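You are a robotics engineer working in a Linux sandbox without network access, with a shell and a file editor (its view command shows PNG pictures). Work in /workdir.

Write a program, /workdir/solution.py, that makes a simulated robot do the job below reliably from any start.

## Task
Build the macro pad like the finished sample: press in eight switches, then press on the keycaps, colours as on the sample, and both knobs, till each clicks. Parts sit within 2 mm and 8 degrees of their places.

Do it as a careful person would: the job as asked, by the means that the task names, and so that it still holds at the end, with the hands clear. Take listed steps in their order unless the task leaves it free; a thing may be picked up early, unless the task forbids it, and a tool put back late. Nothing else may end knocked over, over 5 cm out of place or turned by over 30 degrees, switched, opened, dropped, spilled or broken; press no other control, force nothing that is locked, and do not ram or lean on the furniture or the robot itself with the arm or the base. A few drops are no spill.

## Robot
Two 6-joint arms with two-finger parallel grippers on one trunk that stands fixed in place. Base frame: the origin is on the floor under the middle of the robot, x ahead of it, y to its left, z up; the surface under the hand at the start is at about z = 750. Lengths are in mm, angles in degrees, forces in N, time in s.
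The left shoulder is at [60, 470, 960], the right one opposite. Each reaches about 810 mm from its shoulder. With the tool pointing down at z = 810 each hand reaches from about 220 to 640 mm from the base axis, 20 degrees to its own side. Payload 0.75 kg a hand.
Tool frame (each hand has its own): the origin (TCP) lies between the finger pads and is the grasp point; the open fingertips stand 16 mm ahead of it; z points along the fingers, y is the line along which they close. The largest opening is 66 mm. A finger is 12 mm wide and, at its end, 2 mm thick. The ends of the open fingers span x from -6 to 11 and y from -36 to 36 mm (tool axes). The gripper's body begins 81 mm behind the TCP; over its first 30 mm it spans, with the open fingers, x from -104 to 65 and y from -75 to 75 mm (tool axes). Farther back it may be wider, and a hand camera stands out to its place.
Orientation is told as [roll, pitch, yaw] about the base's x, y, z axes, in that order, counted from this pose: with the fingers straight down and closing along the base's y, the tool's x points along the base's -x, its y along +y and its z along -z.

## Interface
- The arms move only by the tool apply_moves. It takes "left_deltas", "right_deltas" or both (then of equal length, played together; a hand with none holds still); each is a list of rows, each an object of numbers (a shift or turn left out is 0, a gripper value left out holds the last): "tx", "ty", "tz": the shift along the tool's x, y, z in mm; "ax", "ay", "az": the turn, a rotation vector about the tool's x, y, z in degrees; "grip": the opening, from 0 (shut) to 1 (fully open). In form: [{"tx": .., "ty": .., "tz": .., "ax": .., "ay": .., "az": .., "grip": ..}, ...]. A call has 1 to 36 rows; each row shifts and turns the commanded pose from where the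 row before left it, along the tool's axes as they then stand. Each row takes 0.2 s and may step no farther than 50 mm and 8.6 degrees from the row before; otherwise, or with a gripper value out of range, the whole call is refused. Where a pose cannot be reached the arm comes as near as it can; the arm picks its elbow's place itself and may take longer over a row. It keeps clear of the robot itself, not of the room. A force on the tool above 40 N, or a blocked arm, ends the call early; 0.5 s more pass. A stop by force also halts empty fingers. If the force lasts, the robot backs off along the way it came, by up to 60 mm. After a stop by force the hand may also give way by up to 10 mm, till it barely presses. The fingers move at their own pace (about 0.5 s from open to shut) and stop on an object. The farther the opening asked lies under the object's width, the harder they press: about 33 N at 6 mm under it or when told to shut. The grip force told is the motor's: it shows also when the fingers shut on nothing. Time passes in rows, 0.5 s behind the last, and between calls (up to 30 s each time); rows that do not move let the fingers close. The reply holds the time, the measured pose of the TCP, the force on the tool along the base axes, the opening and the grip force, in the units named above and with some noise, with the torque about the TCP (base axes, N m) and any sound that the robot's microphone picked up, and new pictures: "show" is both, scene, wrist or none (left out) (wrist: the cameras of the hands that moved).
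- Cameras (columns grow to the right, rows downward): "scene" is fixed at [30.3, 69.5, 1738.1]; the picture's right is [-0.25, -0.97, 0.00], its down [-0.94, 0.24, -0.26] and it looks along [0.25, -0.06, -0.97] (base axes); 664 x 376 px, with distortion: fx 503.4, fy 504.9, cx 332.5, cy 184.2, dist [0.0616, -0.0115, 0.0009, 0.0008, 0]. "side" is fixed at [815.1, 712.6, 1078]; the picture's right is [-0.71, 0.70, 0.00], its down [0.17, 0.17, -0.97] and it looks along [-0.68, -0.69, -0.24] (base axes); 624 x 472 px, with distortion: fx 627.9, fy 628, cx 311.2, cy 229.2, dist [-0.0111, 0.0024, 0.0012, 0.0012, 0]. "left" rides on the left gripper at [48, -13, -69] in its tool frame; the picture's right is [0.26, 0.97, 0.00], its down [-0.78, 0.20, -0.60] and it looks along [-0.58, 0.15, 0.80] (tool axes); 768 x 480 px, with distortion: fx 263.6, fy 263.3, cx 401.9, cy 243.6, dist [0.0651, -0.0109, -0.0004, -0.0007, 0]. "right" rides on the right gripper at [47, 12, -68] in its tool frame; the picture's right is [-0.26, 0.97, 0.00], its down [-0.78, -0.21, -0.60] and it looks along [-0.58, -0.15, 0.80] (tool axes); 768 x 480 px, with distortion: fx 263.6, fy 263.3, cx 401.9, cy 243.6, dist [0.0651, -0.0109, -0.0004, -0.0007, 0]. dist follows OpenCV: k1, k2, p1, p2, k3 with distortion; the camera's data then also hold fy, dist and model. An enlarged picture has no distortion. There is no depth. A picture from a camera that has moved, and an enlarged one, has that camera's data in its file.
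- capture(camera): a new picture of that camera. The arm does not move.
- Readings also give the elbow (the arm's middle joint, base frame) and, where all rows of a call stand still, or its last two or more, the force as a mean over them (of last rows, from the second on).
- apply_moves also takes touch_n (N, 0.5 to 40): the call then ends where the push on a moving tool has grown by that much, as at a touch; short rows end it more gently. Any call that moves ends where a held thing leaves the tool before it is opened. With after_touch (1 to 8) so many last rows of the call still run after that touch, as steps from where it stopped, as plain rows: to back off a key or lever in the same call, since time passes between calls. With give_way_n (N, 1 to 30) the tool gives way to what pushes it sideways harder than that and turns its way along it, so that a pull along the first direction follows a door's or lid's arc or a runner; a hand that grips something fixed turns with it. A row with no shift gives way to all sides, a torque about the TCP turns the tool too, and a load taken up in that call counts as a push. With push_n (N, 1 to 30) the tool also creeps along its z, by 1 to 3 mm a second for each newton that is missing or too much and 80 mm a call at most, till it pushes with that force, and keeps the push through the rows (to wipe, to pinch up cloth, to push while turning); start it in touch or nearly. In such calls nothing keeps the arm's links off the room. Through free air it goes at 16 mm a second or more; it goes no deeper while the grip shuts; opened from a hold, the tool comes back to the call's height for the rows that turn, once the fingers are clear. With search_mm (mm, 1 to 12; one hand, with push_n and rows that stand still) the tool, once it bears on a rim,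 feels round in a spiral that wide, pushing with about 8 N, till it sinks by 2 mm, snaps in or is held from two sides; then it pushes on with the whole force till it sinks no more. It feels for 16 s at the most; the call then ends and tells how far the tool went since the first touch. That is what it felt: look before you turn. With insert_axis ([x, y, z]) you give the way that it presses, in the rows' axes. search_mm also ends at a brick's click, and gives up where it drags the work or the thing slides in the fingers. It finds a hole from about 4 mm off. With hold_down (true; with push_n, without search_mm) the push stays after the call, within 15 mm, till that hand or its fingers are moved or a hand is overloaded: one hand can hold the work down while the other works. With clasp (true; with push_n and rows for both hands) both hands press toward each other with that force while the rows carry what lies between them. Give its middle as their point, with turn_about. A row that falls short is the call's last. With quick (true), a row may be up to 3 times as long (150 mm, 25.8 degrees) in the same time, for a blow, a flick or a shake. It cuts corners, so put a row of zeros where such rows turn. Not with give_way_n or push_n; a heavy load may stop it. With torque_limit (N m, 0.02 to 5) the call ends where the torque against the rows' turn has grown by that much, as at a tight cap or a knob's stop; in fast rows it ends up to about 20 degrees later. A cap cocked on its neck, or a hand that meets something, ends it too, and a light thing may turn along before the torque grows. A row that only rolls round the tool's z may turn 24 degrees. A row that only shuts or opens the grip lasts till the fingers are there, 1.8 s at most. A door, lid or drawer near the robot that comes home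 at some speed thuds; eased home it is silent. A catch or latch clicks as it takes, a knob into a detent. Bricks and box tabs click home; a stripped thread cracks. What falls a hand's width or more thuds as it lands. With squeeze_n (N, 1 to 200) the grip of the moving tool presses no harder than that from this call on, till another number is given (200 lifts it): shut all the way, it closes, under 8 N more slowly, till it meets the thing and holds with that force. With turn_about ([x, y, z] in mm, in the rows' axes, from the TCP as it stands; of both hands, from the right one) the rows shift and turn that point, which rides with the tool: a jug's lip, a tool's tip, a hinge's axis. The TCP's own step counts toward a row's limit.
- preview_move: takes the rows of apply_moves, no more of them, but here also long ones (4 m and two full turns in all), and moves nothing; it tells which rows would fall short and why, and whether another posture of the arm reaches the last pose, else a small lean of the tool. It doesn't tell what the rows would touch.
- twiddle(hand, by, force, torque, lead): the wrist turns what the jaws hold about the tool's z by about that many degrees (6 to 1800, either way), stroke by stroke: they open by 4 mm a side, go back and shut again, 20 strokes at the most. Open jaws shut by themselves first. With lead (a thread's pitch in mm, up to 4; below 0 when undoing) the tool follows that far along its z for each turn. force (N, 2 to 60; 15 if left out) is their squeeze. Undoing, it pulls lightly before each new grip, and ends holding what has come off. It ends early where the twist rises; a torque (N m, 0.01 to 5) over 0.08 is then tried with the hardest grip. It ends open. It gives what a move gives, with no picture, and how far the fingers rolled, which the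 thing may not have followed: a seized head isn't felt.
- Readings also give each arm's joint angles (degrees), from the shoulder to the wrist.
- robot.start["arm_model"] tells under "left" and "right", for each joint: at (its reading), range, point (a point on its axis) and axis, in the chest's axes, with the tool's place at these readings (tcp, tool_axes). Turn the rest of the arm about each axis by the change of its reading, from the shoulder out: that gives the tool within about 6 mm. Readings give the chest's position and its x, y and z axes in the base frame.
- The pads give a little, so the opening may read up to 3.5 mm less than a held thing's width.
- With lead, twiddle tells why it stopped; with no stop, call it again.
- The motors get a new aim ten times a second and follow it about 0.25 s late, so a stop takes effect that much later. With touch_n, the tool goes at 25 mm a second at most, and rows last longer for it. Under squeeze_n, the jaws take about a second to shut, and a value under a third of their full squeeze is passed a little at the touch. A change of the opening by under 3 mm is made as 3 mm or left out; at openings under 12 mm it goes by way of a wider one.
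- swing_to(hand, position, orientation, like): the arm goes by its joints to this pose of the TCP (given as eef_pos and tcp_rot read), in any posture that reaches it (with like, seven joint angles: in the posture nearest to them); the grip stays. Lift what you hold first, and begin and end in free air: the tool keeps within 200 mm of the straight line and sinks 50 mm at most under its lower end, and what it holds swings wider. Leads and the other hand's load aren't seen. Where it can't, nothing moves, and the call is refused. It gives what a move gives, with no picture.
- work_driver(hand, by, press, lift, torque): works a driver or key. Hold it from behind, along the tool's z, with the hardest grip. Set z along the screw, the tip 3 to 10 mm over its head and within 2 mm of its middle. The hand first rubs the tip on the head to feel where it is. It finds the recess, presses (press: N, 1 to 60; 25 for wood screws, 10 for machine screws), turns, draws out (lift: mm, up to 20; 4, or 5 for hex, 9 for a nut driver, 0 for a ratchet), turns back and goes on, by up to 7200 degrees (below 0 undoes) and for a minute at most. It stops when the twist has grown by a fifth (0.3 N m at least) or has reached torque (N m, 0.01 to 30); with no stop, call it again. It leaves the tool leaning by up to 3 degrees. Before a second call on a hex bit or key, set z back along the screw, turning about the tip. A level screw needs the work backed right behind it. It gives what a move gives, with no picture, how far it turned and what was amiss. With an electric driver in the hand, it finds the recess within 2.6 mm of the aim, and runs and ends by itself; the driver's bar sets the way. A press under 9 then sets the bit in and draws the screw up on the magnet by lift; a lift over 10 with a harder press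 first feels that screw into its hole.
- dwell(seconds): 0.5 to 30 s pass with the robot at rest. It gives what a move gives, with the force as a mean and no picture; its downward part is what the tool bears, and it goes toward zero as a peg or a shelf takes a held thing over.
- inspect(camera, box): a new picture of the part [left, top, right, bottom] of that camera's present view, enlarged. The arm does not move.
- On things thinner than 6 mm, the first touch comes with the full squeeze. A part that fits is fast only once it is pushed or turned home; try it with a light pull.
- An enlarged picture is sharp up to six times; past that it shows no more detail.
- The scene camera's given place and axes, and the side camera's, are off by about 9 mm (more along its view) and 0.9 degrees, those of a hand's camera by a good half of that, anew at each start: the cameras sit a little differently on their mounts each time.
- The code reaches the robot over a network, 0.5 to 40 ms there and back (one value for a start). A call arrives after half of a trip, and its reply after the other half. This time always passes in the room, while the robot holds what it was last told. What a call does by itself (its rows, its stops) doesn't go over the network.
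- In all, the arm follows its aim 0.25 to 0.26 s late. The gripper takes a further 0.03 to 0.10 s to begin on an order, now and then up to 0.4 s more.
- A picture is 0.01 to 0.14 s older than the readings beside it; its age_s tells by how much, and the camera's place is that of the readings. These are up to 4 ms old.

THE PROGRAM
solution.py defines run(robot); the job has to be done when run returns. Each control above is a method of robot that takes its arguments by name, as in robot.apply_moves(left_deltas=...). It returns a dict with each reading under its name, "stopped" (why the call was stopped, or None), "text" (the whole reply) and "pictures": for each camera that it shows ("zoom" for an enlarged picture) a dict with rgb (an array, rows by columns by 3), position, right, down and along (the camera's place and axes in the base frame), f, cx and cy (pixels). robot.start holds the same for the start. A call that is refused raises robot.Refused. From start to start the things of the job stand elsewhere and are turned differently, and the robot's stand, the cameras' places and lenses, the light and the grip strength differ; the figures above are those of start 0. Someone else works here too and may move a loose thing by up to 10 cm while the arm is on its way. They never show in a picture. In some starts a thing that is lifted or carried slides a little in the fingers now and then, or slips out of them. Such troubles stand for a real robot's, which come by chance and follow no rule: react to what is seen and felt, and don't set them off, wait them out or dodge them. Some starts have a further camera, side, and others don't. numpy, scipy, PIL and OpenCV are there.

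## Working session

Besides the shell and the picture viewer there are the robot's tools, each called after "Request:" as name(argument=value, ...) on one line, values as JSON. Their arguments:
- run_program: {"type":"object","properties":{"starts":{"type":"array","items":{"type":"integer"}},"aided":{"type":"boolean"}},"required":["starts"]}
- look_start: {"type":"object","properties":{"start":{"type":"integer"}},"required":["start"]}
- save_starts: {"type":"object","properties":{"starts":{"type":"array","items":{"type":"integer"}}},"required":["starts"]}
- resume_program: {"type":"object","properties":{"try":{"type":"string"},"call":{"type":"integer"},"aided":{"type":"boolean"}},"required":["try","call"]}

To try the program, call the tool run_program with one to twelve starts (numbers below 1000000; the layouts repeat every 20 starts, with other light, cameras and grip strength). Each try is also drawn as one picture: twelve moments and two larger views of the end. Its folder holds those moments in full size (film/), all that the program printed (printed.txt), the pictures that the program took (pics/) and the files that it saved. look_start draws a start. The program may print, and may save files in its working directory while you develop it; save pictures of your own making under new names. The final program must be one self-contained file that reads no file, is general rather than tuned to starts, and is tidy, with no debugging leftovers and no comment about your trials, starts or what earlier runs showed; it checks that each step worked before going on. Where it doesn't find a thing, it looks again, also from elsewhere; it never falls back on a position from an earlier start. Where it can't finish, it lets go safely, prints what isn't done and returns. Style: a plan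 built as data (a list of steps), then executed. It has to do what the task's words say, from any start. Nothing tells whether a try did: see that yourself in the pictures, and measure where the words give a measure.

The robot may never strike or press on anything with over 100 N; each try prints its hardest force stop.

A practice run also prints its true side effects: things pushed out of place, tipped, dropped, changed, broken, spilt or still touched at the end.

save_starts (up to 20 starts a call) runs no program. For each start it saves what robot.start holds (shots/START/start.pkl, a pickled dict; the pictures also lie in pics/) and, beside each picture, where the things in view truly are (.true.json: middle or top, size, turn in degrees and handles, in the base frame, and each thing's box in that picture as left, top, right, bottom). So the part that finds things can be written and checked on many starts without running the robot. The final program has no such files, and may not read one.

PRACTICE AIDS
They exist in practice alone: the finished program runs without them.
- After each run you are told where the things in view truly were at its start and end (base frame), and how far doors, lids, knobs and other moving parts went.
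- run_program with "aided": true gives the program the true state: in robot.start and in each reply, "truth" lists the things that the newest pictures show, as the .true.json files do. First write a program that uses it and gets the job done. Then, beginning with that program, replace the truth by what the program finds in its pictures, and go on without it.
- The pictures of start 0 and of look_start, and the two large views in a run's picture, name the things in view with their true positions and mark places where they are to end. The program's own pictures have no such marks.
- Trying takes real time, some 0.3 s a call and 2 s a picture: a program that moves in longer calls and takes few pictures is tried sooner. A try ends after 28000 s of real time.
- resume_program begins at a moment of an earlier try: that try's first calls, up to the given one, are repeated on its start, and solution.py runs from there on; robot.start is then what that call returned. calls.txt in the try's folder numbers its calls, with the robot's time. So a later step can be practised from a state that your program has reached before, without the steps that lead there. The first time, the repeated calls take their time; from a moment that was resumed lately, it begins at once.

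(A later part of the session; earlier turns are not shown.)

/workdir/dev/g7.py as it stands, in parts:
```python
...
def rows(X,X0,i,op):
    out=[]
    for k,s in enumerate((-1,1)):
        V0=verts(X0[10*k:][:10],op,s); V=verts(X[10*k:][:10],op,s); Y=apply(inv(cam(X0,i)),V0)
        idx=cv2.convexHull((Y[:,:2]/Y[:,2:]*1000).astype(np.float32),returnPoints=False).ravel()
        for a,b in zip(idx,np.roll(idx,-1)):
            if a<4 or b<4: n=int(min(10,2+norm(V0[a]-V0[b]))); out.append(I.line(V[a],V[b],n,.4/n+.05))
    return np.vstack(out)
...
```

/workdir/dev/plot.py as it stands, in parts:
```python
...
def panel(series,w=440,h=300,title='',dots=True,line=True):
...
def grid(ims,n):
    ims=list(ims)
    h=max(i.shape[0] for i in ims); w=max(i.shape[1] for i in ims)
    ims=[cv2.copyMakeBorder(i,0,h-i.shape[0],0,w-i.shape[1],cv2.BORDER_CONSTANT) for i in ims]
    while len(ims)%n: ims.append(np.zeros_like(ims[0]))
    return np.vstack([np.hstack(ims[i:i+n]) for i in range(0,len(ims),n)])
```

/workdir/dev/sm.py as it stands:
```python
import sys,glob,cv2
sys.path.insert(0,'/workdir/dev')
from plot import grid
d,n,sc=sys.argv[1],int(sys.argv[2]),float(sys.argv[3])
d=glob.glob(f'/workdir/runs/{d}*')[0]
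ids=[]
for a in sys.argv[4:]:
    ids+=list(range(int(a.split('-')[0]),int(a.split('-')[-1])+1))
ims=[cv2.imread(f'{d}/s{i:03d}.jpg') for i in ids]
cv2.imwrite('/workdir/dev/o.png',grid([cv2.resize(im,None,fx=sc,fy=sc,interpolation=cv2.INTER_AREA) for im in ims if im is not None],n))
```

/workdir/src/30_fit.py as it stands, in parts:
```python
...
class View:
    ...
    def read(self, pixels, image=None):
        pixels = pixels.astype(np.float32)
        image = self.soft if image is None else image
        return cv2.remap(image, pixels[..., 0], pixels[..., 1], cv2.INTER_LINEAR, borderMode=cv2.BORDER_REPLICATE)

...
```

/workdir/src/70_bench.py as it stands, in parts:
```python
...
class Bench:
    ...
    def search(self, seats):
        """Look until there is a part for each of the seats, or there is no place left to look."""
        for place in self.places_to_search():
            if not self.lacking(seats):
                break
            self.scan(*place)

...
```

```bash
cd /workdir; python3 dev/sm.py 020_start0 4 .5 1-6 16-19;  grep -v "snap.*see_load\|F[0-9]" runs/020_start2/log.txt | head -120 | cut -c1-190
```

```text
  snap 1 cal case 0.76 v1.00 [386.6 102.2 763.2] yaw -81 tilt 2 misfit 0.1
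  snap 2 cal sample 0.65 v1.00 [401.4 -43.4 769.3] yaw -89 tilt 0 misfit 0.3
  snap 3 cal sample 0.68 v0.93 [402.  -37.3 768.1] yaw -89 tilt 0 misfit 1.0
  snap 4 cal case 0.69 v0.89 [396.4 120.  767.6] yaw -81 tilt 1 misfit 1.1
  snap 5 cal case 0.56 v0.95 [397.7 119.5 767.7] yaw -81 tilt 1 misfit 1.9
  snap 6 cal case 0.80 v0.89 [398.3 119.7 767.3] yaw -81 tilt 0 misfit 2.0
  snap 7 cal case 0.71 v0.89 [398.3 120.5 767.7] yaw -81 tilt 0 misfit 2.2
  snap 8 cal fingers 0.87 v1.00 [386.7 106.2 876.9] yaw -136 tilt 172 misfit 2.1
calibrated left t 22.2 n 8 misfit 2.1 [-0.   -0.15  0.05 -2.16  1.13 -0.33  3.62  4.87 -0.14 -0.1  -0.23 -0.63]
  snap 9 cal case 0.72 v1.00 [391.4 111.6 766.6] yaw -82 tilt 5 misfit 0.1
  snap 10 cal sample 0.63 v1.00 [425.5 -58.9 768.5] yaw -92 tilt 0 misfit 0.5
  snap 11 cal case 0.68 v0.95 [424.3 106.4 770.9] yaw -84 tilt 0 misfit 1.0
  snap 12 cal sample 0.68 v0.98 [417.  -57.5 768. ] yaw -92 tilt 0 misfit 1.1
  snap 13 cal sample 0.61 v0.98 [417.3 -58.  766.9] yaw -92 tilt 1 misfit 3.0
  snap 14 cal sample 0.75 v0.99 [417.1 -57.8 768.1] yaw -92 tilt 0 misfit 3.1
  snap 15 cal sample 0.73 v0.94 [417.8 -57.5 768. ] yaw -92 tilt 0 misfit 3.1
  snap 16 cal fingers 0.78 v1.00 [430.8 -78.9 864.5] yaw 139 tilt 172 misfit 2.9
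calibrated right t 44.1 n 8 misfit 2.9 [ -0.     0.19  -0.08  -4.54  -1.58  -0.38   1.53  -1.75 -10.86   0.37   0.12   0.34]
pads {'case': '[407.7 111.5 768. ] yaw -82 tilt 0', 'sample': '[412.2 -48.  768. ] yaw -90 tilt 0'} frame [ 7.39 -1.95  0.    0.    0.   -1.02]
colours [[-1.0, -0.03], [0.19, -0.98], [0.02, -0.08], [0.99, -0.12], [0.99, -0.13], [0.01, -0.06], [-1.0, -0.04], [0.19, -0.98]]
scan [ 625 -270] 330 15 t 54.7 loose 0
scan [ 455 -270] 330 15 t 57.2 loose 0
scan [ 285 -270] 330 15 t 60.1 loose 1
scan [285   0] 330 15 t 64.5 loose 4
scan [455   0] 330 15 t 67.4 loose 10
scan [625   0] 330 15 t 72.1 loose 10
scan [625 270] 330 15 t 76.2 loose 10
scan [455 270] 330 15 t 83.3 loose 11
scan [285 270] 330 15 t 90.8 loose 15
search done t 95.5 lacking []
    cap [ 387.7 -140.9  750.1] yaw 44 tilt 1 m 0.22 [-1.   -0.03]
    cap [271.1 -87.6 754.8] yaw -19 tilt 1 m 0.16 [-1.   -0.03]
    cap [ 345.1 -199.9  749.8] yaw 46 tilt 2 m 0.12 [ 0.99 -0.13]
    cap [ 262.8 -200.7  751.2] yaw 55 tilt 2 m 0.10 [ 0.99 -0.12]
    cap [251.5  -1.1 755.9] yaw 29 tilt 1 m 0.02 [ 0.03 -0.1 ]
    switch [251.1 156.5 752.9] yaw -0 tilt 0 m 0.17 
    switch [240.8  91.3 752.3] yaw 40 tilt 1 m 0.22 
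    switch [280.7 116.9 753. ] yaw -2 tilt 0 m 0.18 
    cap [307.6  70.4 751.9] yaw -13 tilt 1 m 0.20 [ 0.   -0.01]
    switch [320.5 163.1 752.5] yaw 14 tilt 1 m 0.17 
    knob [585.4 211.7 750.5] yaw -8 tilt 0 m 0.19 
    cap [483.9 249.9 750.7] yaw 48 tilt 1 m 0.16 [ 0.19 -0.98]
    switch [455.7 417.3 752.5] yaw 53 tilt 2 m 0.12 
    switch [496.3 409.6 753.4] yaw 2 tilt 1 m 0.12 
    switch [513.3 359.4 752.1] yaw 25 tilt 1 m 0.15 
    knob [259.4 365.5 749.8] yaw -1 tilt 1 m 0.20 
    cap [247.4 255.5 749.1] yaw 68 tilt 0 m 0.17 [ 0.21 -0.98]
    switch [340.2 456.8 753.8] yaw -14 tilt 0 m 0.12 
PICK switch [251.1 156.5 752.9] yaw -0 tilt 0 by left lean 0 yaw 180 strain 0.0 t 95.5 call 121
  snap 17 confirm switch 0.66 v1.00 [250.9 156.6 748.7] yaw -0 tilt 1 moved [-0.1  0.1 -4.2 -0.2 -0.6 -0. ] t 103.1
  snap 18 pick switch 0.67 v1.00 [250.6 156.7 748.8] yaw -0 tilt 1 moved [-0.3  0.   0.1 -0.   0.  -0. ] t 104.9
  snap 19 pick switch 0.68 v1.00 [250.6 156.5 748.9] yaw -0 tilt 1 moved [ 0.  -0.2  0.1 -0.2  0.   0.1] t 106.3
   held 14.6 [1.5 0.  0. ]
INSERT switch 1 t 107.4
  snap 20 case 0.53 v0.49 [407.8 111.1 767.9] yaw -82 tilt 0 moved [ 0.08 -0.41 -0.13  0.1   0.05 -0.03] sd [0.08 0.09 0.13 0.11 0.25 0.07]
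     lined miss [-0.31 -0.2 ] h 3.0 tries 1.0 stretch 445 tilt 0
  snap 22 case 0.55 v0.48 [407.4 111.5 766.9] yaw -82 tilt 0 moved [-0.33  0.43 -1.05  0.11  0.05 -0.02] sd [0.08 0.09 0.13 0.11 0.24 0.07]
     lined miss [-0.2  -0.37] h 3.3 tries 2.1 stretch 445 tilt 0
  snap 24 case 0.57 v0.48 [407.6 110.9 768. ] yaw -82 tilt 0 moved [ 0.21 -0.55  0.89 -0.11 -0.1  -0.01] sd [0.07 0.08 0.13 0.11 0.24 0.07]
     lined miss [-0.13 -0.13] h 2.7 tries 1.1 stretch 445 tilt 0
  snap 26 case 0.58 v0.47 [407.5 111.  767.8] yaw -82 tilt 0 moved [-0.12  0.18 -0.18  0.    0.05  0.02] sd [0.07 0.08 0.13 0.11 0.24 0.07]
     lined miss [0.57 0.11] h 5.0 tries 3.1 stretch 444 tilt 1
  snap 28 case 0.54 v0.47 [407.5 111.  767.9] yaw -82 tilt 0 moved [ 0.05  0.04  0.07  0.08 -0.01 -0.02] sd [0.08 0.09 0.14 0.11 0.25 0.07]
     lined miss [0.12 0.2 ] h 2.5 tries 0.0 stretch 445 tilt 0
press in switch 1: the part doesn't go into switch 1
RECOVER t 157.9 call 175 [(array([376., 147., 795.]), 14.6), (array([ 268., -469., 1006.]), 66.0)]
PUT [250.6 156.5 748.9] yaw -0 tilt 1 t 158.8
PICK switch [248.6 159.7 750. ] yaw 180 tilt 0 by left lean 0 yaw 180 strain 0.0 t 168.8 call 183
  snap 31 confirm switch 0.65 v1.00 [250.2 159.  748.8] yaw 179 tilt 1 moved [ 1.6 -0.7 -1.2 -0.  -0.5 -0.3] t 171.2
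  snap 32 pick switch 0.67 v1.00 [250.3 159.3 749.6] yaw 179 tilt 1 moved [ 0.   0.3  0.8 -0.  -0.   0. ] t 173.0
  snap 33 pick switch 0.70 v1.00 [250.1 159.4 749.5] yaw 179 tilt 0 moved [-0.1  0.1 -0.1  0.1  0.1  0.1] t 174.5
  snap 34 pick switch 0.68 v1.00 [249.8 159.  749.6] yaw 179 tilt 0 moved [-0.4 -0.5  0.2 -0.2  0.  -0. ] t 175.9
   held 14.6 [ 0.1  0.  -0.1]
INSERT switch 1 t 176.9
  snap 35 case 0.55 v0.48 [408.1 110.9 768. ] yaw -82 tilt 0 moved [ 0.55 -0.11  0.12 -0.13 -0.07 -0.01] sd [0.07 0.09 0.13 0.11 0.25 0.07]
     lined miss [ 0.33 -0.27] h 3.7 tries 4.1 stretch 445 tilt 1
  snap 37 case 0.56 v0.47 [407.6 111.3 767.7] yaw -82 tilt 0 moved [-0.53  0.36 -0.3   0.1   0.13 -0.01] sd [0.08 0.09 0.13 0.11 0.25 0.07]
     lined miss [-0.08  0.33] h 2.3 tries 5.2 stretch 444 tilt 0
  snap 39 case 0.56 v0.48 [407.5 111.  767.9] yaw -82 tilt 0 moved [-0.05 -0.27  0.08 -0.04 -0.03 -0.01] sd [0.08 0.09 0.13 0.11 0.24 0.07]
     lined miss [-0.35 -0.3 ] h 3.6 tries 2.1 stretch 444 tilt 1
  snap 41 case 0.57 v0.46 [407.7 110.8 768. ] yaw -82 tilt 0 moved [ 0.22 -0.16  0.11 -0.03 -0.06  0.01] sd [0.07 0.09 0.13 0.11 0.26 0.07]
     lined miss [0.34 0.15] h 1.6 tries 1.1 stretch 445 tilt 0
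  snap 43 case 0.55 v0.48 [407.2 111.5 767.1] yaw -82 tilt 0 moved [-0.52  0.67 -0.86  0.15  0.13  0.01] sd [0.07 0.09 0.13 0.11 0.25 0.07]
     lined miss [ 0.02 -0.28] h 3.2 tries 1.0 stretch 444 tilt 0
press in switch 1: the part doesn't go into switch 1
RECOVER t 237.9 call 245 [(array([375., 148., 798.]), 14.6), (array([ 268., -469., 1006.]), 66.0)]
PUT [249.8 159.  749.6] yaw 179 tilt 0 t 238.8
PICK switch [248.2 162.6 750.1] yaw 180 tilt 0 by left lean 0 yaw 180 strain 0.0 t 248.8 call 253
  snap 46 confirm switch 0.65 v1.00 [249.4 162.  749.3] yaw 179 tilt 1 moved [ 1.2 -0.6 -0.8 -0.1 -0.5 -0.3] t 251.2
  snap 47 pick switch 0.67 v1.00 [249.6 161.8 749.7] yaw 179 tilt 1 moved [ 0.2 -0.2  0.4  0.  -0.  -0. ] t 253.0
  snap 48 pick switch 0.68 v1.00 [249.5 161.9 749.6] yaw 179 tilt 1 moved [-0.1  0.1 -0.1  0.   0.1  0. ] t 254.5
   held 14.6 [ 2.1  0.  -0.6]
INSERT switch 1 t 255.5
  snap 49 case 0.53 v0.50 [407.9 111.3 768.3] yaw -82 tilt 0 moved [ 0.69 -0.16  1.15 -0.12 -0.13  0.06] sd [0.07 0.09 0.12 0.11 0.23 0.07]
     lined miss [-0.34  0.08] h 3.3 tries 4.1 stretch 444 tilt 1
  snap 51 case 0.56 v0.47 [407.6 110.9 767.9] yaw -82 tilt 0 moved [-0.31 -0.38 -0.36 -0.02 -0.   -0.07] sd [0.08 0.09 0.14 0.11 0.25 0.07]
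     lined miss [-0.1   0.44] h 1.5 tries 2.1 stretch 445 tilt 1
  snap 53 case 0.58 v0.47 [407.5 111.3 768.3] yaw -82 tilt 0 moved [-0.15  0.39  0.31 -0.02  0.04  0.01] sd [0.07 0.08 0.13 0.11 0.24 0.07]
     lined miss [ 0.02 -0.25] h 2.1 tries 2.1 stretch 445 tilt 1
  snap 55 case 0.57 v0.47 [407.6 110.9 768. ] yaw -82 tilt 0 moved [ 0.06 -0.39 -0.28  0.04  0.05 -0.  ] sd [0.07 0.09 0.13 0.11 0.25 0.07]
     lined miss [-0.06 -0.5 ] h 3.7 tries 3.1 stretch 445 tilt 1
  snap 57 case 0.55 v0.48 [407.6 111.1 768.1] yaw -82 tilt 0 moved [ 0.05  0.21  0.18 -0.    0.   -0.02] sd [0.08 0.09 0.13 0.11 0.24 0.07]
     lined miss [0.02 0.12] h 2.6 tries 3.1 stretch 445 tilt 1
press in switch 1: the part doesn't go into switch 1
RECOVER t 318.1 call 314 [(array([375., 149., 796.]), 14.6), (array([ 268., -469., 1006.]), 66.0)]
PUT [249.5 161.9 749.6] yaw 179 tilt 1 t 319.0
PICK switch [248.1 165.3 750. ] yaw 179 tilt 0 by left lean 0 yaw 179 strain 0.0 t 328.9 call 322
  snap 60 confirm switch 0.66 v1.00 [249.6 164.8 749.3] yaw 179 tilt 1 moved [ 1.5 -0.5 -0.7 -0.1 -0.5 -0.5] t 331.3
  snap 61 pick switch 0.67 v1.00 [249.1 164.7 749.3] yaw 179 tilt 1 moved [-0.5 -0.1 -0.   0.  -0.1 -0. ] t 333.1
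  snap 62 pick switch 0.69 v1.00 [249.4 165.1 749.7] yaw 179 tilt 1 moved [ 0.3  0.4  0.4 -0.   0.1  0. ] t 334.5
   held 14.6 [-0.1  0.   0.1]
INSERT switch 1 t 335.5
  snap 63 case 0.50 v0.49 [407.7 111.1 768.2] yaw -82 tilt 0 moved [ 0.03 -0.04  0.05 -0.03 -0.11  0.03] sd [0.07 0.09 0.13 0.11 0.24 0.07]
     lined miss [0.19 0.39] h 2.1 tries 2.1 stretch 444 tilt 1
  snap 65 case 0.55 v0.47 [407.8 111.2 768.1] yaw -82 tilt 0 moved [ 0.11  0.11 -0.07 -0.01 -0.07 -0.01] sd [0.08 0.09 0.14 0.11 0.25 0.07]
     lined miss [-0.25  0.12] h 4.7 tries 3.1 stretch 443 tilt 1
  snap 67 case 0.56 v0.47 [407.1 111.7 766.8] yaw -82 tilt 0 moved [-0.66  0.49 -1.25  0.18  0.24 -0.01] sd [0.08 0.09 0.14 0.11 0.24 0.07]
     lined miss [0.73 0.54] h 4.2 tries 7.2 stretch 443 tilt 1
  snap 69 case 0.57 v0.47 [407.4 111.4 768.1] yaw -82 tilt 0 moved [ 0.29 -0.33  1.23 -0.17 -0.13 -0.03] sd [0.08 0.09 0.14 0.11 0.26 0.07]
     lined miss [0.69 0.16] h 3.8 tries 7.2 stretch 443 tilt 1
```

View /workdir/dev/o.png

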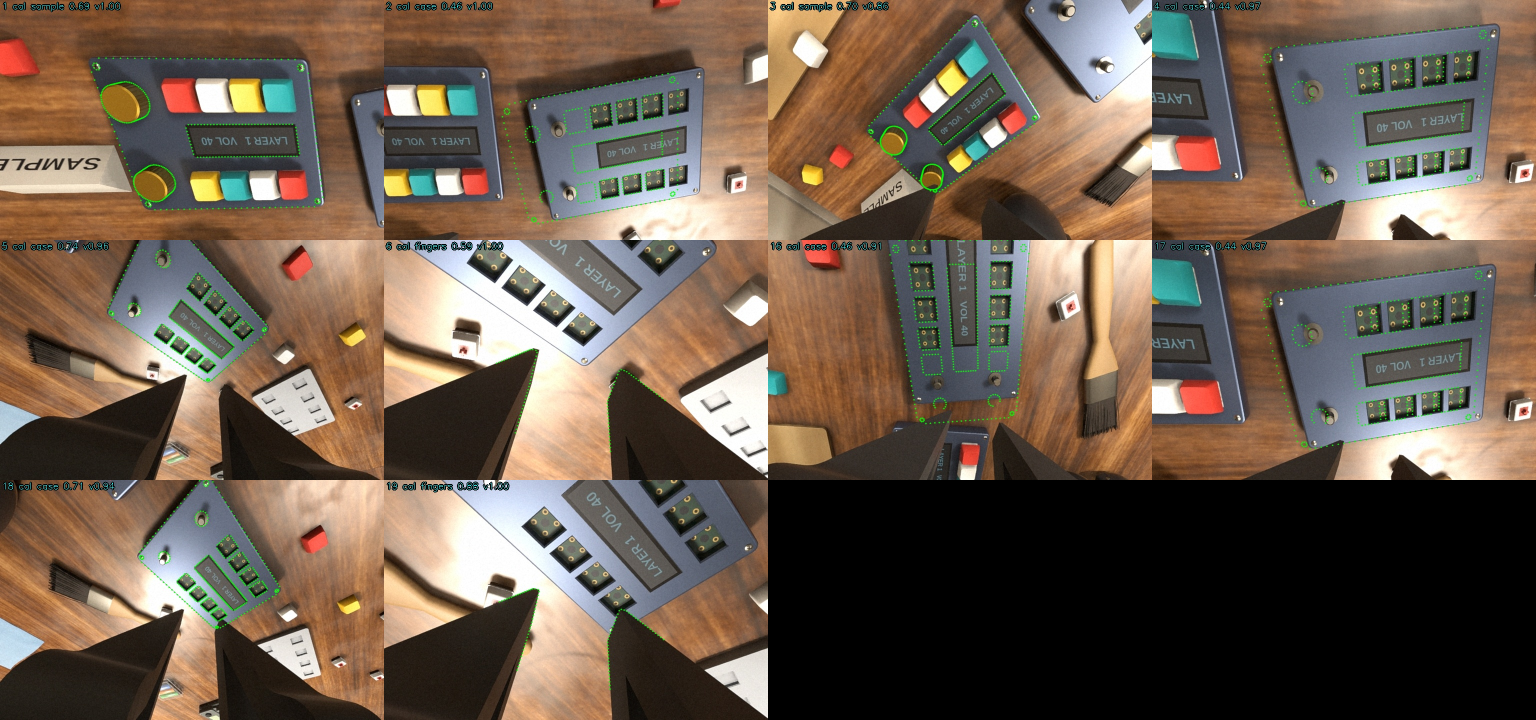

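```bash
cd /workdir; grep -A22 -m1 "INSERT switch 1" runs/020_start2/log.txt | cut -c1-190; grep -n "PRESS" -B6 -A14 runs/020_start2/log.txt | head -60 | cut -c1-190; grep -h "^F \|RESULT" runs/01[12]*/log.txt | head -24 | cut -c1-150
```

```text
INSERT switch 1 t 107.4
  snap 20 case 0.53 v0.49 [407.8 111.1 767.9] yaw -82 tilt 0 moved [ 0.08 -0.41 -0.13  0.1   0.05 -0.03] sd [0.08 0.09 0.13 0.11 0.25 0.07]
  snap 21 see_load switch 0.64 v0.83 [374.2 153.  798.9] yaw -82 tilt 0 moved [ 0.1 -0.9  1.  -0.1  0.5 -0. ] t 111.7
     lined miss [-0.31 -0.2 ] h 3.0 tries 1.0 stretch 445 tilt 0
     F0 at [ 0.17 -0.38  3.85] f [-2.6  2.2  4.9] op 14.6
     F3 at [ 0.37 -0.41  3.55] f [-1.7  2.3  6.1] op 14.6
     F6 at [ 0.53 -0.3   3.44] f [ 2.1 -1.  11.9] op 14.6
  snap 22 case 0.55 v0.48 [407.4 111.5 766.9] yaw -82 tilt 0 moved [-0.33  0.43 -1.05  0.11  0.05 -0.02] sd [0.08 0.09 0.13 0.11 0.24 0.07]
  snap 23 see_load switch 0.65 v0.83 [374.2 153.1 795.3] yaw -82 tilt 0 moved [-0.1  0.1 -0.1  0.  -0.1  0. ] t 120.5
     lined miss [-0.2  -0.37] h 3.3 tries 2.1 stretch 445 tilt 0
     F0 at [ 0.85 -0.43  4.72] f [-4.5  5.   3.9] op 14.6
     F3 at [ 0.85 -0.43  4.62] f [-3.4  4.3  3.9] op 14.6
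     F6 at [ 0.95 -0.44  4.52] f [ 0.9 -0.5  7.6] op 14.6
  snap 24 case 0.57 v0.48 [407.6 110.9 768. ] yaw -82 tilt 0 moved [ 0.21 -0.55  0.89 -0.11 -0.1  -0.01] sd [0.07 0.08 0.13 0.11 0.24 0.07]
  snap 25 see_load switch 0.63 v0.83 [375.1 152.2 797.6] yaw -82 tilt 0 moved [ 0.   0.  -0.1  0.1 -0.  -0. ] t 131.1
     lined miss [-0.13 -0.13] h 2.7 tries 1.1 stretch 445 tilt 0
     F0 at [ 0.43 -0.11  4.17] f [-2.1  0.3  4.6] op 14.6
     F3 at [ 0.27 -0.22  3.79] f [-3.9  3.4  6.3] op 14.6
     F6 at [ 0.37 -0.24  3.69] f [ 0.3 -1.1 10.6] op 14.6
  snap 26 case 0.58 v0.47 [407.5 111.  767.8] yaw -82 tilt 0 moved [-0.12  0.18 -0.18  0.    0.05  0.02] sd [0.07 0.08 0.13 0.11 0.24 0.07]
  snap 27 see_load switch 0.65 v0.83 [375.5 151.8 796.9] yaw -82 tilt 0 moved [-0.1  0.1 -0.5  0.1  0.  -0. ] t 139.9
     lined miss [0.57 0.11] h 5.0 tries 3.1 stretch 444 tilt 1
     F0 at [-0.18  0.25  4.34] f [-4.1  4.6  3.6] op 14.6
261-  snap 91 case 0.55 v0.49 [408.1 111.1 768.2] yaw -82 tilt 0 moved [ 0.51 -0.19 -0.08 -0.02  0.02  0.01] sd [0.07 0.09 0.12 0.11 0.24 0.07]
262-  snap 92 see_load switch 0.63 v0.83 [375.3 152.4 798.1] yaw -82 tilt 1 moved [ 0.4 -1.6  0.5 -0.5  0.8 -0.3] t 522.7
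263-     lined miss [-0.08 -0.1 ] h 1.7 tries 0.0 stretch 443 tilt 1
264-     F0 at [-0.21 -0.29  3.7 ] f [-5.4  4.6  6.3] op 14.6
265-     F3 at [-0.11 -0.3   3.6 ] f [-0.9  0.2  9.1] op 14.6
266-     F6 at [-0.09 -0.42  3.28] f [ 1.  -1.5 12.3] op 14.6
267:PRESS switch 1 t 530.5
268-  snap 93 case 0.53 v0.56 [407.7 111.6 769.1] yaw -82 tilt 0 moved [-0.4   0.44  0.92 -0.06 -0.05 -0.02] sd [0.07 0.08 0.12 0.11 0.22 0.07]
269-  snap 94 press switch 0.68 v1.00 [375.1 152.2 766.4] yaw -82 tilt 6 moved [ 0.5 -0.1  2.4  1.3 -5.3  0.2] t 530.5
270-     lined miss [0.26 0.61] h 2.1 tries 0.0 stretch 442 tilt 1
271-     F0 at [-0.8   1.01 17.57] f [-1.3  1.5  2.3] op 0.0
272-     F3 at [-2.12  0.88 15.42] f [0.7 0.1 2.6] op 0.0
273-     F6 at [-2.17  1.43 14.25] f [ 2.5 -1.2  4.9] op 0.0
274-     F9 at [-2.67  2.1  13.35] f [-0.1  1.2  9.7] op 0.0
275-   !! 538.0 ['heard: snap'] None
276-     F12 at [-2.81  2.45 12.06] f [ 2.9 -2.9  9. ] op 0.0
277-PICK switch [513.3 359.4 752.1] yaw 25 tilt 1 by left lean 0 yaw 25 strain 0.0 t 539.1 call 500
278-  snap 95 confirm switch 0.67 v1.00 [514.6 358.7 750.1] yaw 25 tilt 0 moved [ 1.3 -0.7 -2.  -0.5 -0.2  0. ] t 544.0
279-  snap 96 pick switch 0.69 v1.00 [514.8 358.8 750.2] yaw 25 tilt 0 moved [ 0.2  0.1  0.1  0.1 -0.1 -0. ] t 545.8
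280-  snap 97 pick switch 0.51 v1.00 [514.1 359.1 750.2] yaw 26 tilt 3 moved [-0.7  0.3 -0.1  3.1  1.5  1.3] t 547.2
281-  snap 98 pick switch 0.69 v1.00 [514.9 358.8 750.5] yaw 25 tilt 0 moved [ 0.9 -0.3  0.4 -3.  -1.4 -1.3] t 548.6
--
338-  snap 118 case 0.66 v0.51 [406.4 112.2 768.3] yaw -81 tilt 0 moved [-0.04 -0.25  0.68 -0.01  0.   -0.09] sd [0.06 0.05 0.12 0.13 0.25 0.07]
339-  snap 119 see_load switch 0.63 v0.83 [377.3 134.5 798.4] yaw -81 tilt 0 moved [-0.  -0.  -0.   0.1  0.1  0. ] t 662.3
340-     lined miss [-0.37 -0.17] h 4.2 tries 7.2 stretch 458 tilt 0
341-     F0 at [ 0.01 -0.63  3.85] f [-3.8  3.2  2.6] op 14.6
342-     F3 at [ 0.11 -0.65  3.65] f [-0.8  1.4  6.3] op 14.6
343-     F6 at [ 0.47 -0.51  3.13] f [ 2.3 -2.8  7.7] op 14.6
344:PRESS switch 2 t 682.4
345-  snap 120 case 0.60 v0.58 [406.1 112.4 768.6] yaw -81 tilt 0 moved [-0.27  0.22  0.31  0.08 -0.04  0.02] sd [0.06 0.05 0.11 0.13 0.24 0.06]
346-  snap 121 press switch 0.70 v1.00 [375.8 133.8 764.4] yaw -82 tilt 0 moved [ 0.2 -0.3  0.7  0.3 -0.3 -0.1] t 682.4
347-     lined miss [-0.74  0.24] h 2.7 tries 0.0 stretch 455 tilt 0
348-     F0 at [-0.98 -1.09 17.21] f [-2.8  1.9  4. ] op 0.0
349-     F3 at [-0.89 -1.11 17.21] f [-1.2  2.2  6. ] op 0.0
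350-     F6 at [-1.15 -1.29 17.02] f [-1.2  2.3  9. ] op 0.0
351-   !! 689.1 ['heard: snap'] None
352-     F9 at [-1.19 -1.16 15.81] f [ 0.7 -2.   9.6] op 0.0
353-PICK switch [280.7 116.9 753. ] yaw -2 tilt 0 by left lean 0 yaw -2 strain 0.0 t 690.3 call 629
354-  snap 122 confirm switch 0.71 v1.00 [281.4 116.8 749.2] yaw -2 tilt 0 moved [ 0.7 -0.1 -3.8 -0.2 -0.1  0.2] t 694.6
355-  snap 123 pick switch 0.72 v1.00 [281.5 116.8 749.7] yaw -2 tilt 0 moved [ 0.   0.   0.5 -0.   0.1 -0. ] t 696.4
356-  snap 124 pick switch 0.72 v1.00 [282.2 115.8 749.6] yaw -2 tilt 0 moved [ 0.7 -0.9 -0.1 -0.3 -0.1 -0.1] t 697.8
357-   held 14.6 [ 0.1  0.  -0.7]
358-INSERT switch 3 t 698.9
```

```bash
cd /workdir; ls runs/01[0-5]*/ | grep -v "jpg\|pkl" | head -20; grep -h "^F\|RESULT\|in case\|lined\|^P " runs/01[0-4]*/log.txt runs/01[0-4]*/printed.txt 2>/dev/null | head -70 | cut -c1-130; python3 dev/sm.py 020_start2 3 .66 20-22 93-94 121
```

```text
runs/010_start0/:
calls.txt
film
film.png
log.txt
pics
printed.txt
solution.py

runs/011_start0/:
calls.txt
film
film.png
log.txt
pics
printed.txt
solution.py

runs/011_start7/:
calls.txt
F 0 34.5 at [ 0.26 -0.27  4.35] [-8.1  8.5  8.5] 14.7 None 
F 4 35.4 at [-0.18 -0.25  3.17] [-8.2  8.2 12.4] 14.7 None 
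F 8 36.3 at [-0.95 -0.16  1.32] [-7.1  8.2 13. ] 14.3 None 
F 12 37.2 at [-0.84 -0.08  1.22] [-5.1  6.8 16.1] 14.3 None 
F 16 38.2 at [-0.84 -0.08  1.12] [-2.6  2.4 21.4] 14.3 None 
F 20 39.1 at [-0.74 -0.1   1.01] [-4.2  4.6 23.8] 14.3 None 
F 25 40.0 at [-0.72 -0.01  0.92] [ 0.9  1.8 31.1] 14.3 None 
F 30 40.9 at [-0.71  0.04  0.82] [ 0.6  1.5 35.3] 14.3 None 
   in case [-0.09 -0.38  2.76] slid [ 0.59 -0.55 -1.74]
   RESULT (0, 0, 0) [-0.63  0.47  3.17] [3.26 0.17 0.09]
F 0 60.2 at [-0.32 -0.29  1.37] [-7.   7.1  7. ] 14.7 None 
F 4 61.1 at [-0.18 -0.11  1.2 ] [-6.4  7.7 10.1] 14.7 None 
F 8 62.1 at [-0.28 -0.16  0.43] [-7.4  7.6 13.3] 14.7 None heard: snap
F 12 63.0 at [-0.28 -0.16  0.43] [-6.2  5.8 13.9] 14.7 None 
F 16 63.9 at [-0.22 -0.15  0.34] [-5.4  5.5 17.9] 14.7 None 
F 20 64.8 at [-0.21 -0.05  0.24] [-2.6  3.3 23. ] 14.7 None 
F 25 65.8 at [-0.21 -0.05  0.15] [-0.5  1.7 26.9] 14.7 None 
F 30 66.7 at [-0.1   0.03  0.04] [ 2.9 -2.9 34.6] 14.7 None 
   in case [ 0.1  -0.59  0.82] slid [ 0.63 -0.14 -0.63]
   RESULT (0, 0, 0) [-1.81  0.29  1.6 ] [ 3.19  0.22 -0.82]
F 0 85.9 at [1.67 0.48 5.12] [-6.4  7.   7.6] 14.7 None 
F 4 86.8 at [2.3  0.86 4.93] [-3.8  3.6 12.6] 14.7 None 
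F 8 87.7 at [2.2  0.87 4.53] [-4.9  5.1 14.9] 14.7 None 
F 12 88.7 at [2.31 0.95 4.43] [ 0.7  0.9 20.7] 14.7 None 
F 16 89.6 at [2.35 1.14 4.13] [ 0.6 -0.2 21.7] 14.7 None 
F 20 90.5 at [2.21 0.94 3.13] [ 2.8 -2.5 21.4] 14.7 None 
F 25 91.4 at [1.93 0.68 1.16] [ 1.5 -1.8 23. ] 14.7 None 
F 30 92.4 at [2.1  0.83 0.94] [ 3.4 -2.1 30.1] 14.7 None 
   in case [2.54 0.21 5.55] slid [ 0.47 -0.31 -4.28]
   RESULT (0.8, 0, 0) [0.   1.08 0.55] [-1.42 -3.75 -0.42]
F 0 112.0 at [0.19 0.87 4.93] [-10.4  11.4   8.9] 14.7 None 
F 4 113.0 at [0.32 0.66 4.15] [-9.1 12.  11.6] 14.7 None 
F 8 113.9 at [0.35 0.74 4.08] [-8.5  9.5 15.7] 14.7 None 
F 12 114.8 at [0.28 0.62 3.89] [-6.8  7.7 17.7] 14.7 None 
F 16 115.7 at [0.07 0.86 3.01] [-7.3  7.2 20.5] 14.7 None 
F 20 116.7 at [-0.63  0.39  0.67] [-7.2  7.1 19.9] 14.7 None 
F 25 117.6 at [-0.51  0.47  0.57] [ 1.1 -0.2 26.9] 14.7 None 
F 30 118.5 at [-0.56  0.39  0.49] [-4.3  4.9 28.7] 14.7 None 
   in case [-0.08 -0.33  4.33] slid [ 0.71 -0.3  -3.8 ]
   RESULT (0, 0.8, 0) [-2.   -0.92  3.29] [-0.18  0.   -0.52]
F 0 139.2 at [2.46 1.7  4.81] [-10.9   9.6  10. ] 14.7 None 
F 4 140.1 at [2.57 1.78 4.71] [-4.5  2.8 13. ] 14.7 None 
F 8 141.0 at [2.46 1.75 4.61] [-1.7  1.  15.5] 14.7 None 
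F 12 141.9 at [2.32 1.45 3.12] [-0.1 -1.3 16.5] 14.7 None 
F 16 142.9 at [2.36 1.3  1.1 ] [ 6.1 -4.4 18.8] 14.7 None 
F 20 143.8 at [2.04 0.96 0.19] [ 8.2 -6.  25.8] 14.7 None 
F 25 144.7 at [2.   0.99 0.07] [10.2 -8.1 29.2] 14.7 None 
F 30 145.7 at [ 2.06  1.   -0.05] [ 6.6 -4.5 33.4] 14.7 None 
   in case [2.3  0.96 5.37] slid [ 0.32 -0.51 -5.12]
   RESULT (1.4, 0, 0) [-0.61  0.57  4.34] [ 0.31 -3.49  1.03]
F 0 165.5 at [0.47 2.15 4.92] [-10.2   8.3   8.2] 14.7 None 
F 4 166.4 at [0.79 2.25 4.72] [-5.2  5.3 11.8] 14.7 None 
F 8 167.3 at [0.72 2.4  4.46] [-1.7  0.1 17.6] 14.7 None 
F 12 168.4 at [0.8  2.23 4.39] [-8.5  7.6 18.5] 14.7 None 
F 16 169.3 at [0.78 2.34 3.51] [-7.1  6.5 19.6] 14.7 None 
F 20 170.2 at [0.57 1.93 1.92] [-1.1  0.8 21.1] 14.7 None 
F 25 171.1 at [0.17 1.55 0.44] [-1.9  1.2 24. ] 14.3 None 
F 30 172.1 at [0.19 1.65 0.24] [ 2.9 -3.2 32.2] 14.3 None 
   in case [0.58 2.1  5.14] slid [-0.14 -0.4  -4.67]
   RESULT (0, 1.4, 0) [-5.96  0.76 -0.04] [-0.37  0.06  0.39]
F 0 192.7 at [1.9  1.77 4.95] [-10.5   8.7   7.1] 14.7 None 
F 4 193.7 at [1.98 1.87 4.87] [-3.2  2.2 11. ] 14.7 None 
F 8 194.6 at [2.   1.96 4.67] [ 4.  -2.9 16. ] 14.7 None 
F 12 195.5 at [2.04 1.98 4.56] [ 6.5 -5.9 21.8] 14.7 None 
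F 16 196.4 at [2.06 2.07 4.46] [ 7.  -6.4 24.4] 14.7 None 
F 20 197.4 at [1.92 1.89 4.46] [-1.7  1.4 22. ] 14.7 None 
F 25 198.3 at [2.1  1.76 4.26] [ 4.7 -4.3 29.7] 14.7 None 
F 30 199.2 at [2.14 1.88 4.03] [ 8.6 -7.7 35.9] 14.7 None 
   in case [2.46 1.5  5.33] slid [ 0.63 -0.23 -1.2 ]
   RESULT (0, 0, 5) [2.67 2.84 7.92] [0.17 0.13 5.31]
```

View /workdir/dev/o.png

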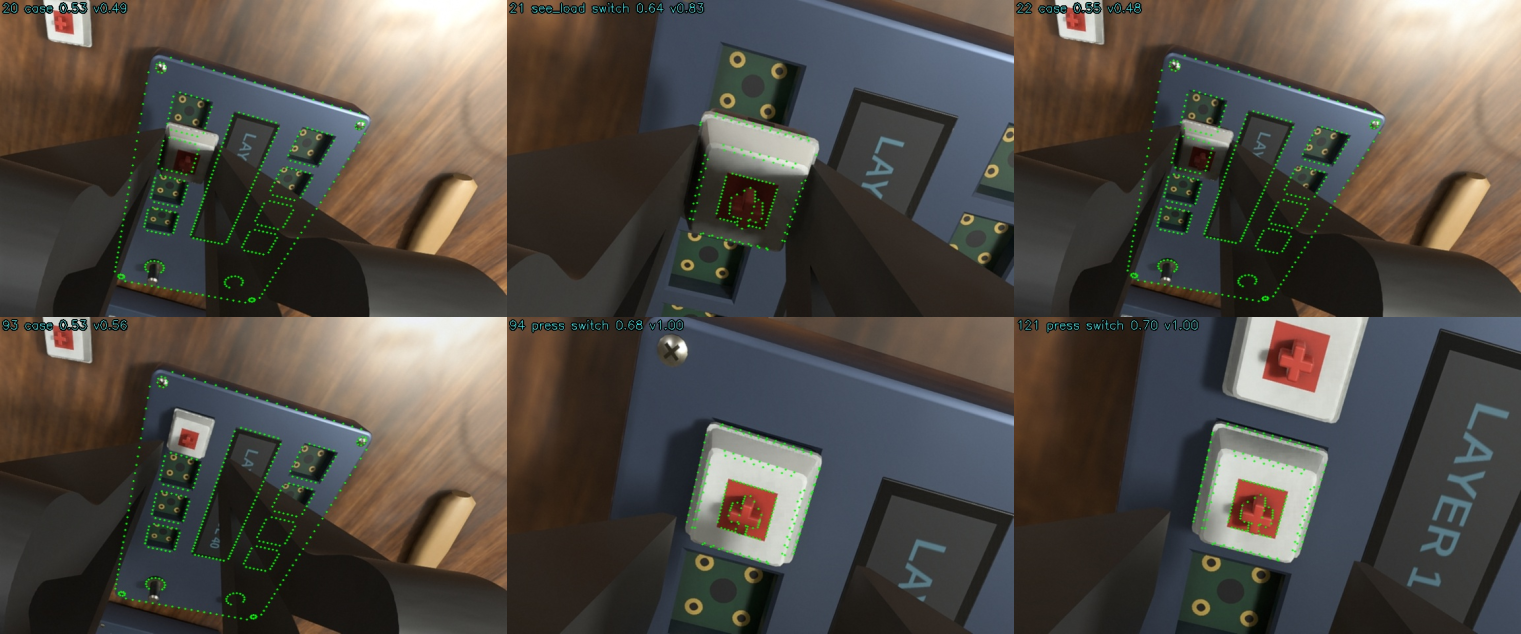

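```bash
cd /workdir/dev; cat > u2.py <<'E'
from core import *
import re
L=open(sys.argv[1]).read().split('\n'); rows=[]
for i,l in enumerate(L):
    if l.strip().startswith('F6 at') and 'op 14' in l:
        g=lambda s:[float(x) for x in re.search(r'\[([^\]]*)\]',s).group(1).split()]
        j=i
        while 'case 0' not in L[j]: j-=1
        cz=g(L[j])[2]
        rows.append(g(L[i-2])+g(l)+[cz])
R=np.array(rows); R=R[np.argsort(R[:,5])]
print(len(R)); print(R[::2])
cv2.imwrite('o.png',grid([panel([(R[:,3+k],R[:,5]+R[:,6]-768)],line=False,title='xy'[k]) for k in (0,1)],2))
E
python3 u2.py ../runs/020_start2/log.txt; tail -30 ../runs/020_start2/log.txt | cut -c1-170
```

```text
74
[[  0.01  -0.63   3.85   0.47  -0.51   3.13 768.3 ]
 [  0.62   0.07   4.31   0.34  -1.09   3.3  768.  ]
 [  0.17  -0.38   3.85   0.53  -0.3    3.44 767.9 ]
 [  0.09  -0.72   3.83   0.2   -0.68   3.63 768.2 ]
 [ -0.27   0.04   4.11  -0.15   0.12   3.71 768.1 ]
 [  0.34  -0.55   4.07   0.6   -0.4    3.75 767.9 ]
 [  0.72   0.11   4.04   0.78   0.08   3.76 768.1 ]
 [  0.15  -0.38   3.99   0.17  -0.28   3.79 768.3 ]
 [  0.03   0.     4.11   0.21  -0.13   3.8  768.1 ]
 [ -0.12  -0.5    4.35   0.36  -0.34   3.83 767.7 ]
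 [  0.79  -0.15   3.99   0.8   -0.06   3.89 768.  ]
 [ -0.24  -0.16   4.11  -0.07  -0.32   3.91 768.1 ]
 [  0.67  -0.09   4.03   0.78  -0.     3.93 768.  ]
 [  0.79   0.57   4.64   0.59  -0.11   3.94 768.1 ]
 [  0.99  -0.84   4.24   1.03  -0.61   3.95 767.9 ]
 [  0.02  -0.37   4.18   0.12  -0.38   3.98 767.7 ]
 [  0.57   0.43   4.51   0.72   0.11   4.01 767.8 ]
 [  0.72  -0.07   4.24   0.79  -0.07   4.06 768.2 ]
 [  0.63  -0.07   4.19   0.72  -0.09   4.09 767.6 ]
 [  0.11   0.29   4.43   0.19   0.14   4.12 767.8 ]
 [  0.45   0.52   4.96   0.33  -0.21   4.15 767.4 ]
 [ -0.11   0.07   4.61   0.36   0.24   4.2  768.  ]
 [ -0.18   0.25   4.34  -0.08   0.24   4.24 767.8 ]
 [ -0.4    0.07   4.47  -0.28   0.25   4.27 768.2 ]
 [  0.27   0.37   4.59   0.35   0.26   4.29 767.8 ]
 [ -0.37  -0.11   4.63  -0.02  -0.04   4.32 767.7 ]
 [  0.46   0.32   4.57   0.46   0.32   4.37 768.2 ]
 [ -0.4    0.08   4.71  -0.07  -0.01   4.39 767.8 ]
 [  0.14   0.27   4.5    0.15   0.38   4.4  767.9 ]
 [  0.61  -0.53   4.45   0.62  -0.47   4.45 767.7 ]
 [  0.96   0.2    4.59   0.98   0.3    4.49 767.7 ]
 [  0.04   0.25   4.75   0.14   0.24   4.55 768.  ]
 [ -0.35  -0.18   4.55  -0.23  -0.05   4.55 767.8 ]
 [  0.15  -0.37   5.44   0.73  -0.17   4.63 766.8 ]
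 [  0.83   1.05   5.11   0.99   0.82   4.71 767.9 ]
 [  0.15   0.39   4.82   0.21   0.4    4.83 767.7 ]
 [  0.1    1.     5.48   0.38   0.86   5.18 766.8 ]]
     F0 at [-0.24 -0.16  4.11] f [-5.3  5.   4.8] op 14.6
     F3 at [-0.14 -0.18  4.01] f [-0.7  0.6  7.1] op 14.6
     F6 at [-0.07 -0.32  3.91] f [ 0.4 -0.2  9. ] op 14.6
  snap 225 case 0.69 v0.56 [404.9 114.4 767.8] yaw -82 tilt 0 moved [-0.36  0.4  -0.26  0.05  0.14 -0.11] sd [0.07 0.05 0.14 0.2  0.29 0.1 ]
  snap 226 see_load switch 0.66 v0.83 [378.8 117.3 798.2] yaw -82 tilt 0 moved [ 0.   0.  -0.   0.1 -0.2  0. ] t 1324.8
     lined miss [-0.09  0.27] h 3.3 tries 1.1 stretch 470 tilt 1
     F0 at [-0.4   0.08  4.71] f [-2.6  1.5  4.8] op 14.6
     F3 at [-0.31  0.03  4.61] f [0.4 0.  6.8] op 14.6
     F6 at [-0.07 -0.01  4.39] f [-0.6  1.5 10.6] op 14.6
  snap 227 case 0.69 v0.55 [404.9 114.5 768. ] yaw -82 tilt 0 moved [-0.08  0.11  0.15  0.   -0.08 -0.03] sd [0.07 0.04 0.14 0.2  0.28 0.09]
  snap 228 see_load switch 0.65 v0.83 [377.9 118.6 796. ] yaw -82 tilt 0 moved [ 0.  -0.  -0.1  0.  -0.   0. ] t 1333.6
     lined miss [-0.16  0.12] h 2.6 tries 0.0 stretch 471 tilt 1
     F0 at [ 0.26 -0.17  4.34] f [-5.4  6.7  4.2] op 14.6
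     F3 at [ 0.26 -0.17  4.34] f [-3.2  2.8  6.4] op 14.6
     F6 at [ 0.26 -0.17  4.24] f [-0.3  0.4  9.3] op 14.6
  snap 229 case 0.68 v0.56 [404.8 114.7 768.1] yaw -82 tilt 0 moved [-0.01  0.22  0.12  0.06  0.12 -0.02] sd [0.07 0.04 0.14 0.2  0.29 0.09]
  snap 230 see_load switch 0.66 v0.83 [377.7 119.1 799.1] yaw -83 tilt 0 moved [ 0.   0.1  0.  -0.  -0.   0. ] t 1340.6
     lined miss [ 0.05 -0.2 ] h 2.7 tries 2.0 stretch 471 tilt 0
     F0 at [0.31 0.18 4.34] f [-4.6  5.   3.4] op 14.6
     F3 at [0.37 0.14 4.15] f [-4.3  5.8  7.6] op 14.6
     F6 at [0.45 0.03 4.05] f [-0.5  0.3 10.4] op 14.6
  snap 231 case 0.68 v0.56 [404.9 114.6 768.1] yaw -82 tilt 0 moved [ 0.03 -0.13  0.02 -0.1  -0.08 -0.02] sd [0.07 0.04 0.14 0.2  0.29 0.09]
  snap 232 see_load switch 0.66 v0.83 [378.4 118.6 798.6] yaw -82 tilt 0 moved [-0.1  0.  -0.   0.1  0.   0. ] t 1351.1
     lined miss [0.47 0.06] h 3.4 tries 3.1 stretch 470 tilt 1
     F0 at [-0.04  0.41  4.56] f [-2.   0.9  3.9] op 14.6
     F3 at [-0.06  0.31  4.36] f [-1.3  0.   8.5] op 14.6
     F6 at [ 0.28 -0.14  3.75] f [ 0.2 -1.  12.1] op 14.6
press in switch 3: the part doesn't go into switch 3
Not done: press in switch 3; press in switch 4; press in switch 5; press in switch 6; press in switch 7; press in switch 8; press in cap 1; press in cap 2; press in cap 3
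END t 1362.1 calls 1202 clicked 2
```

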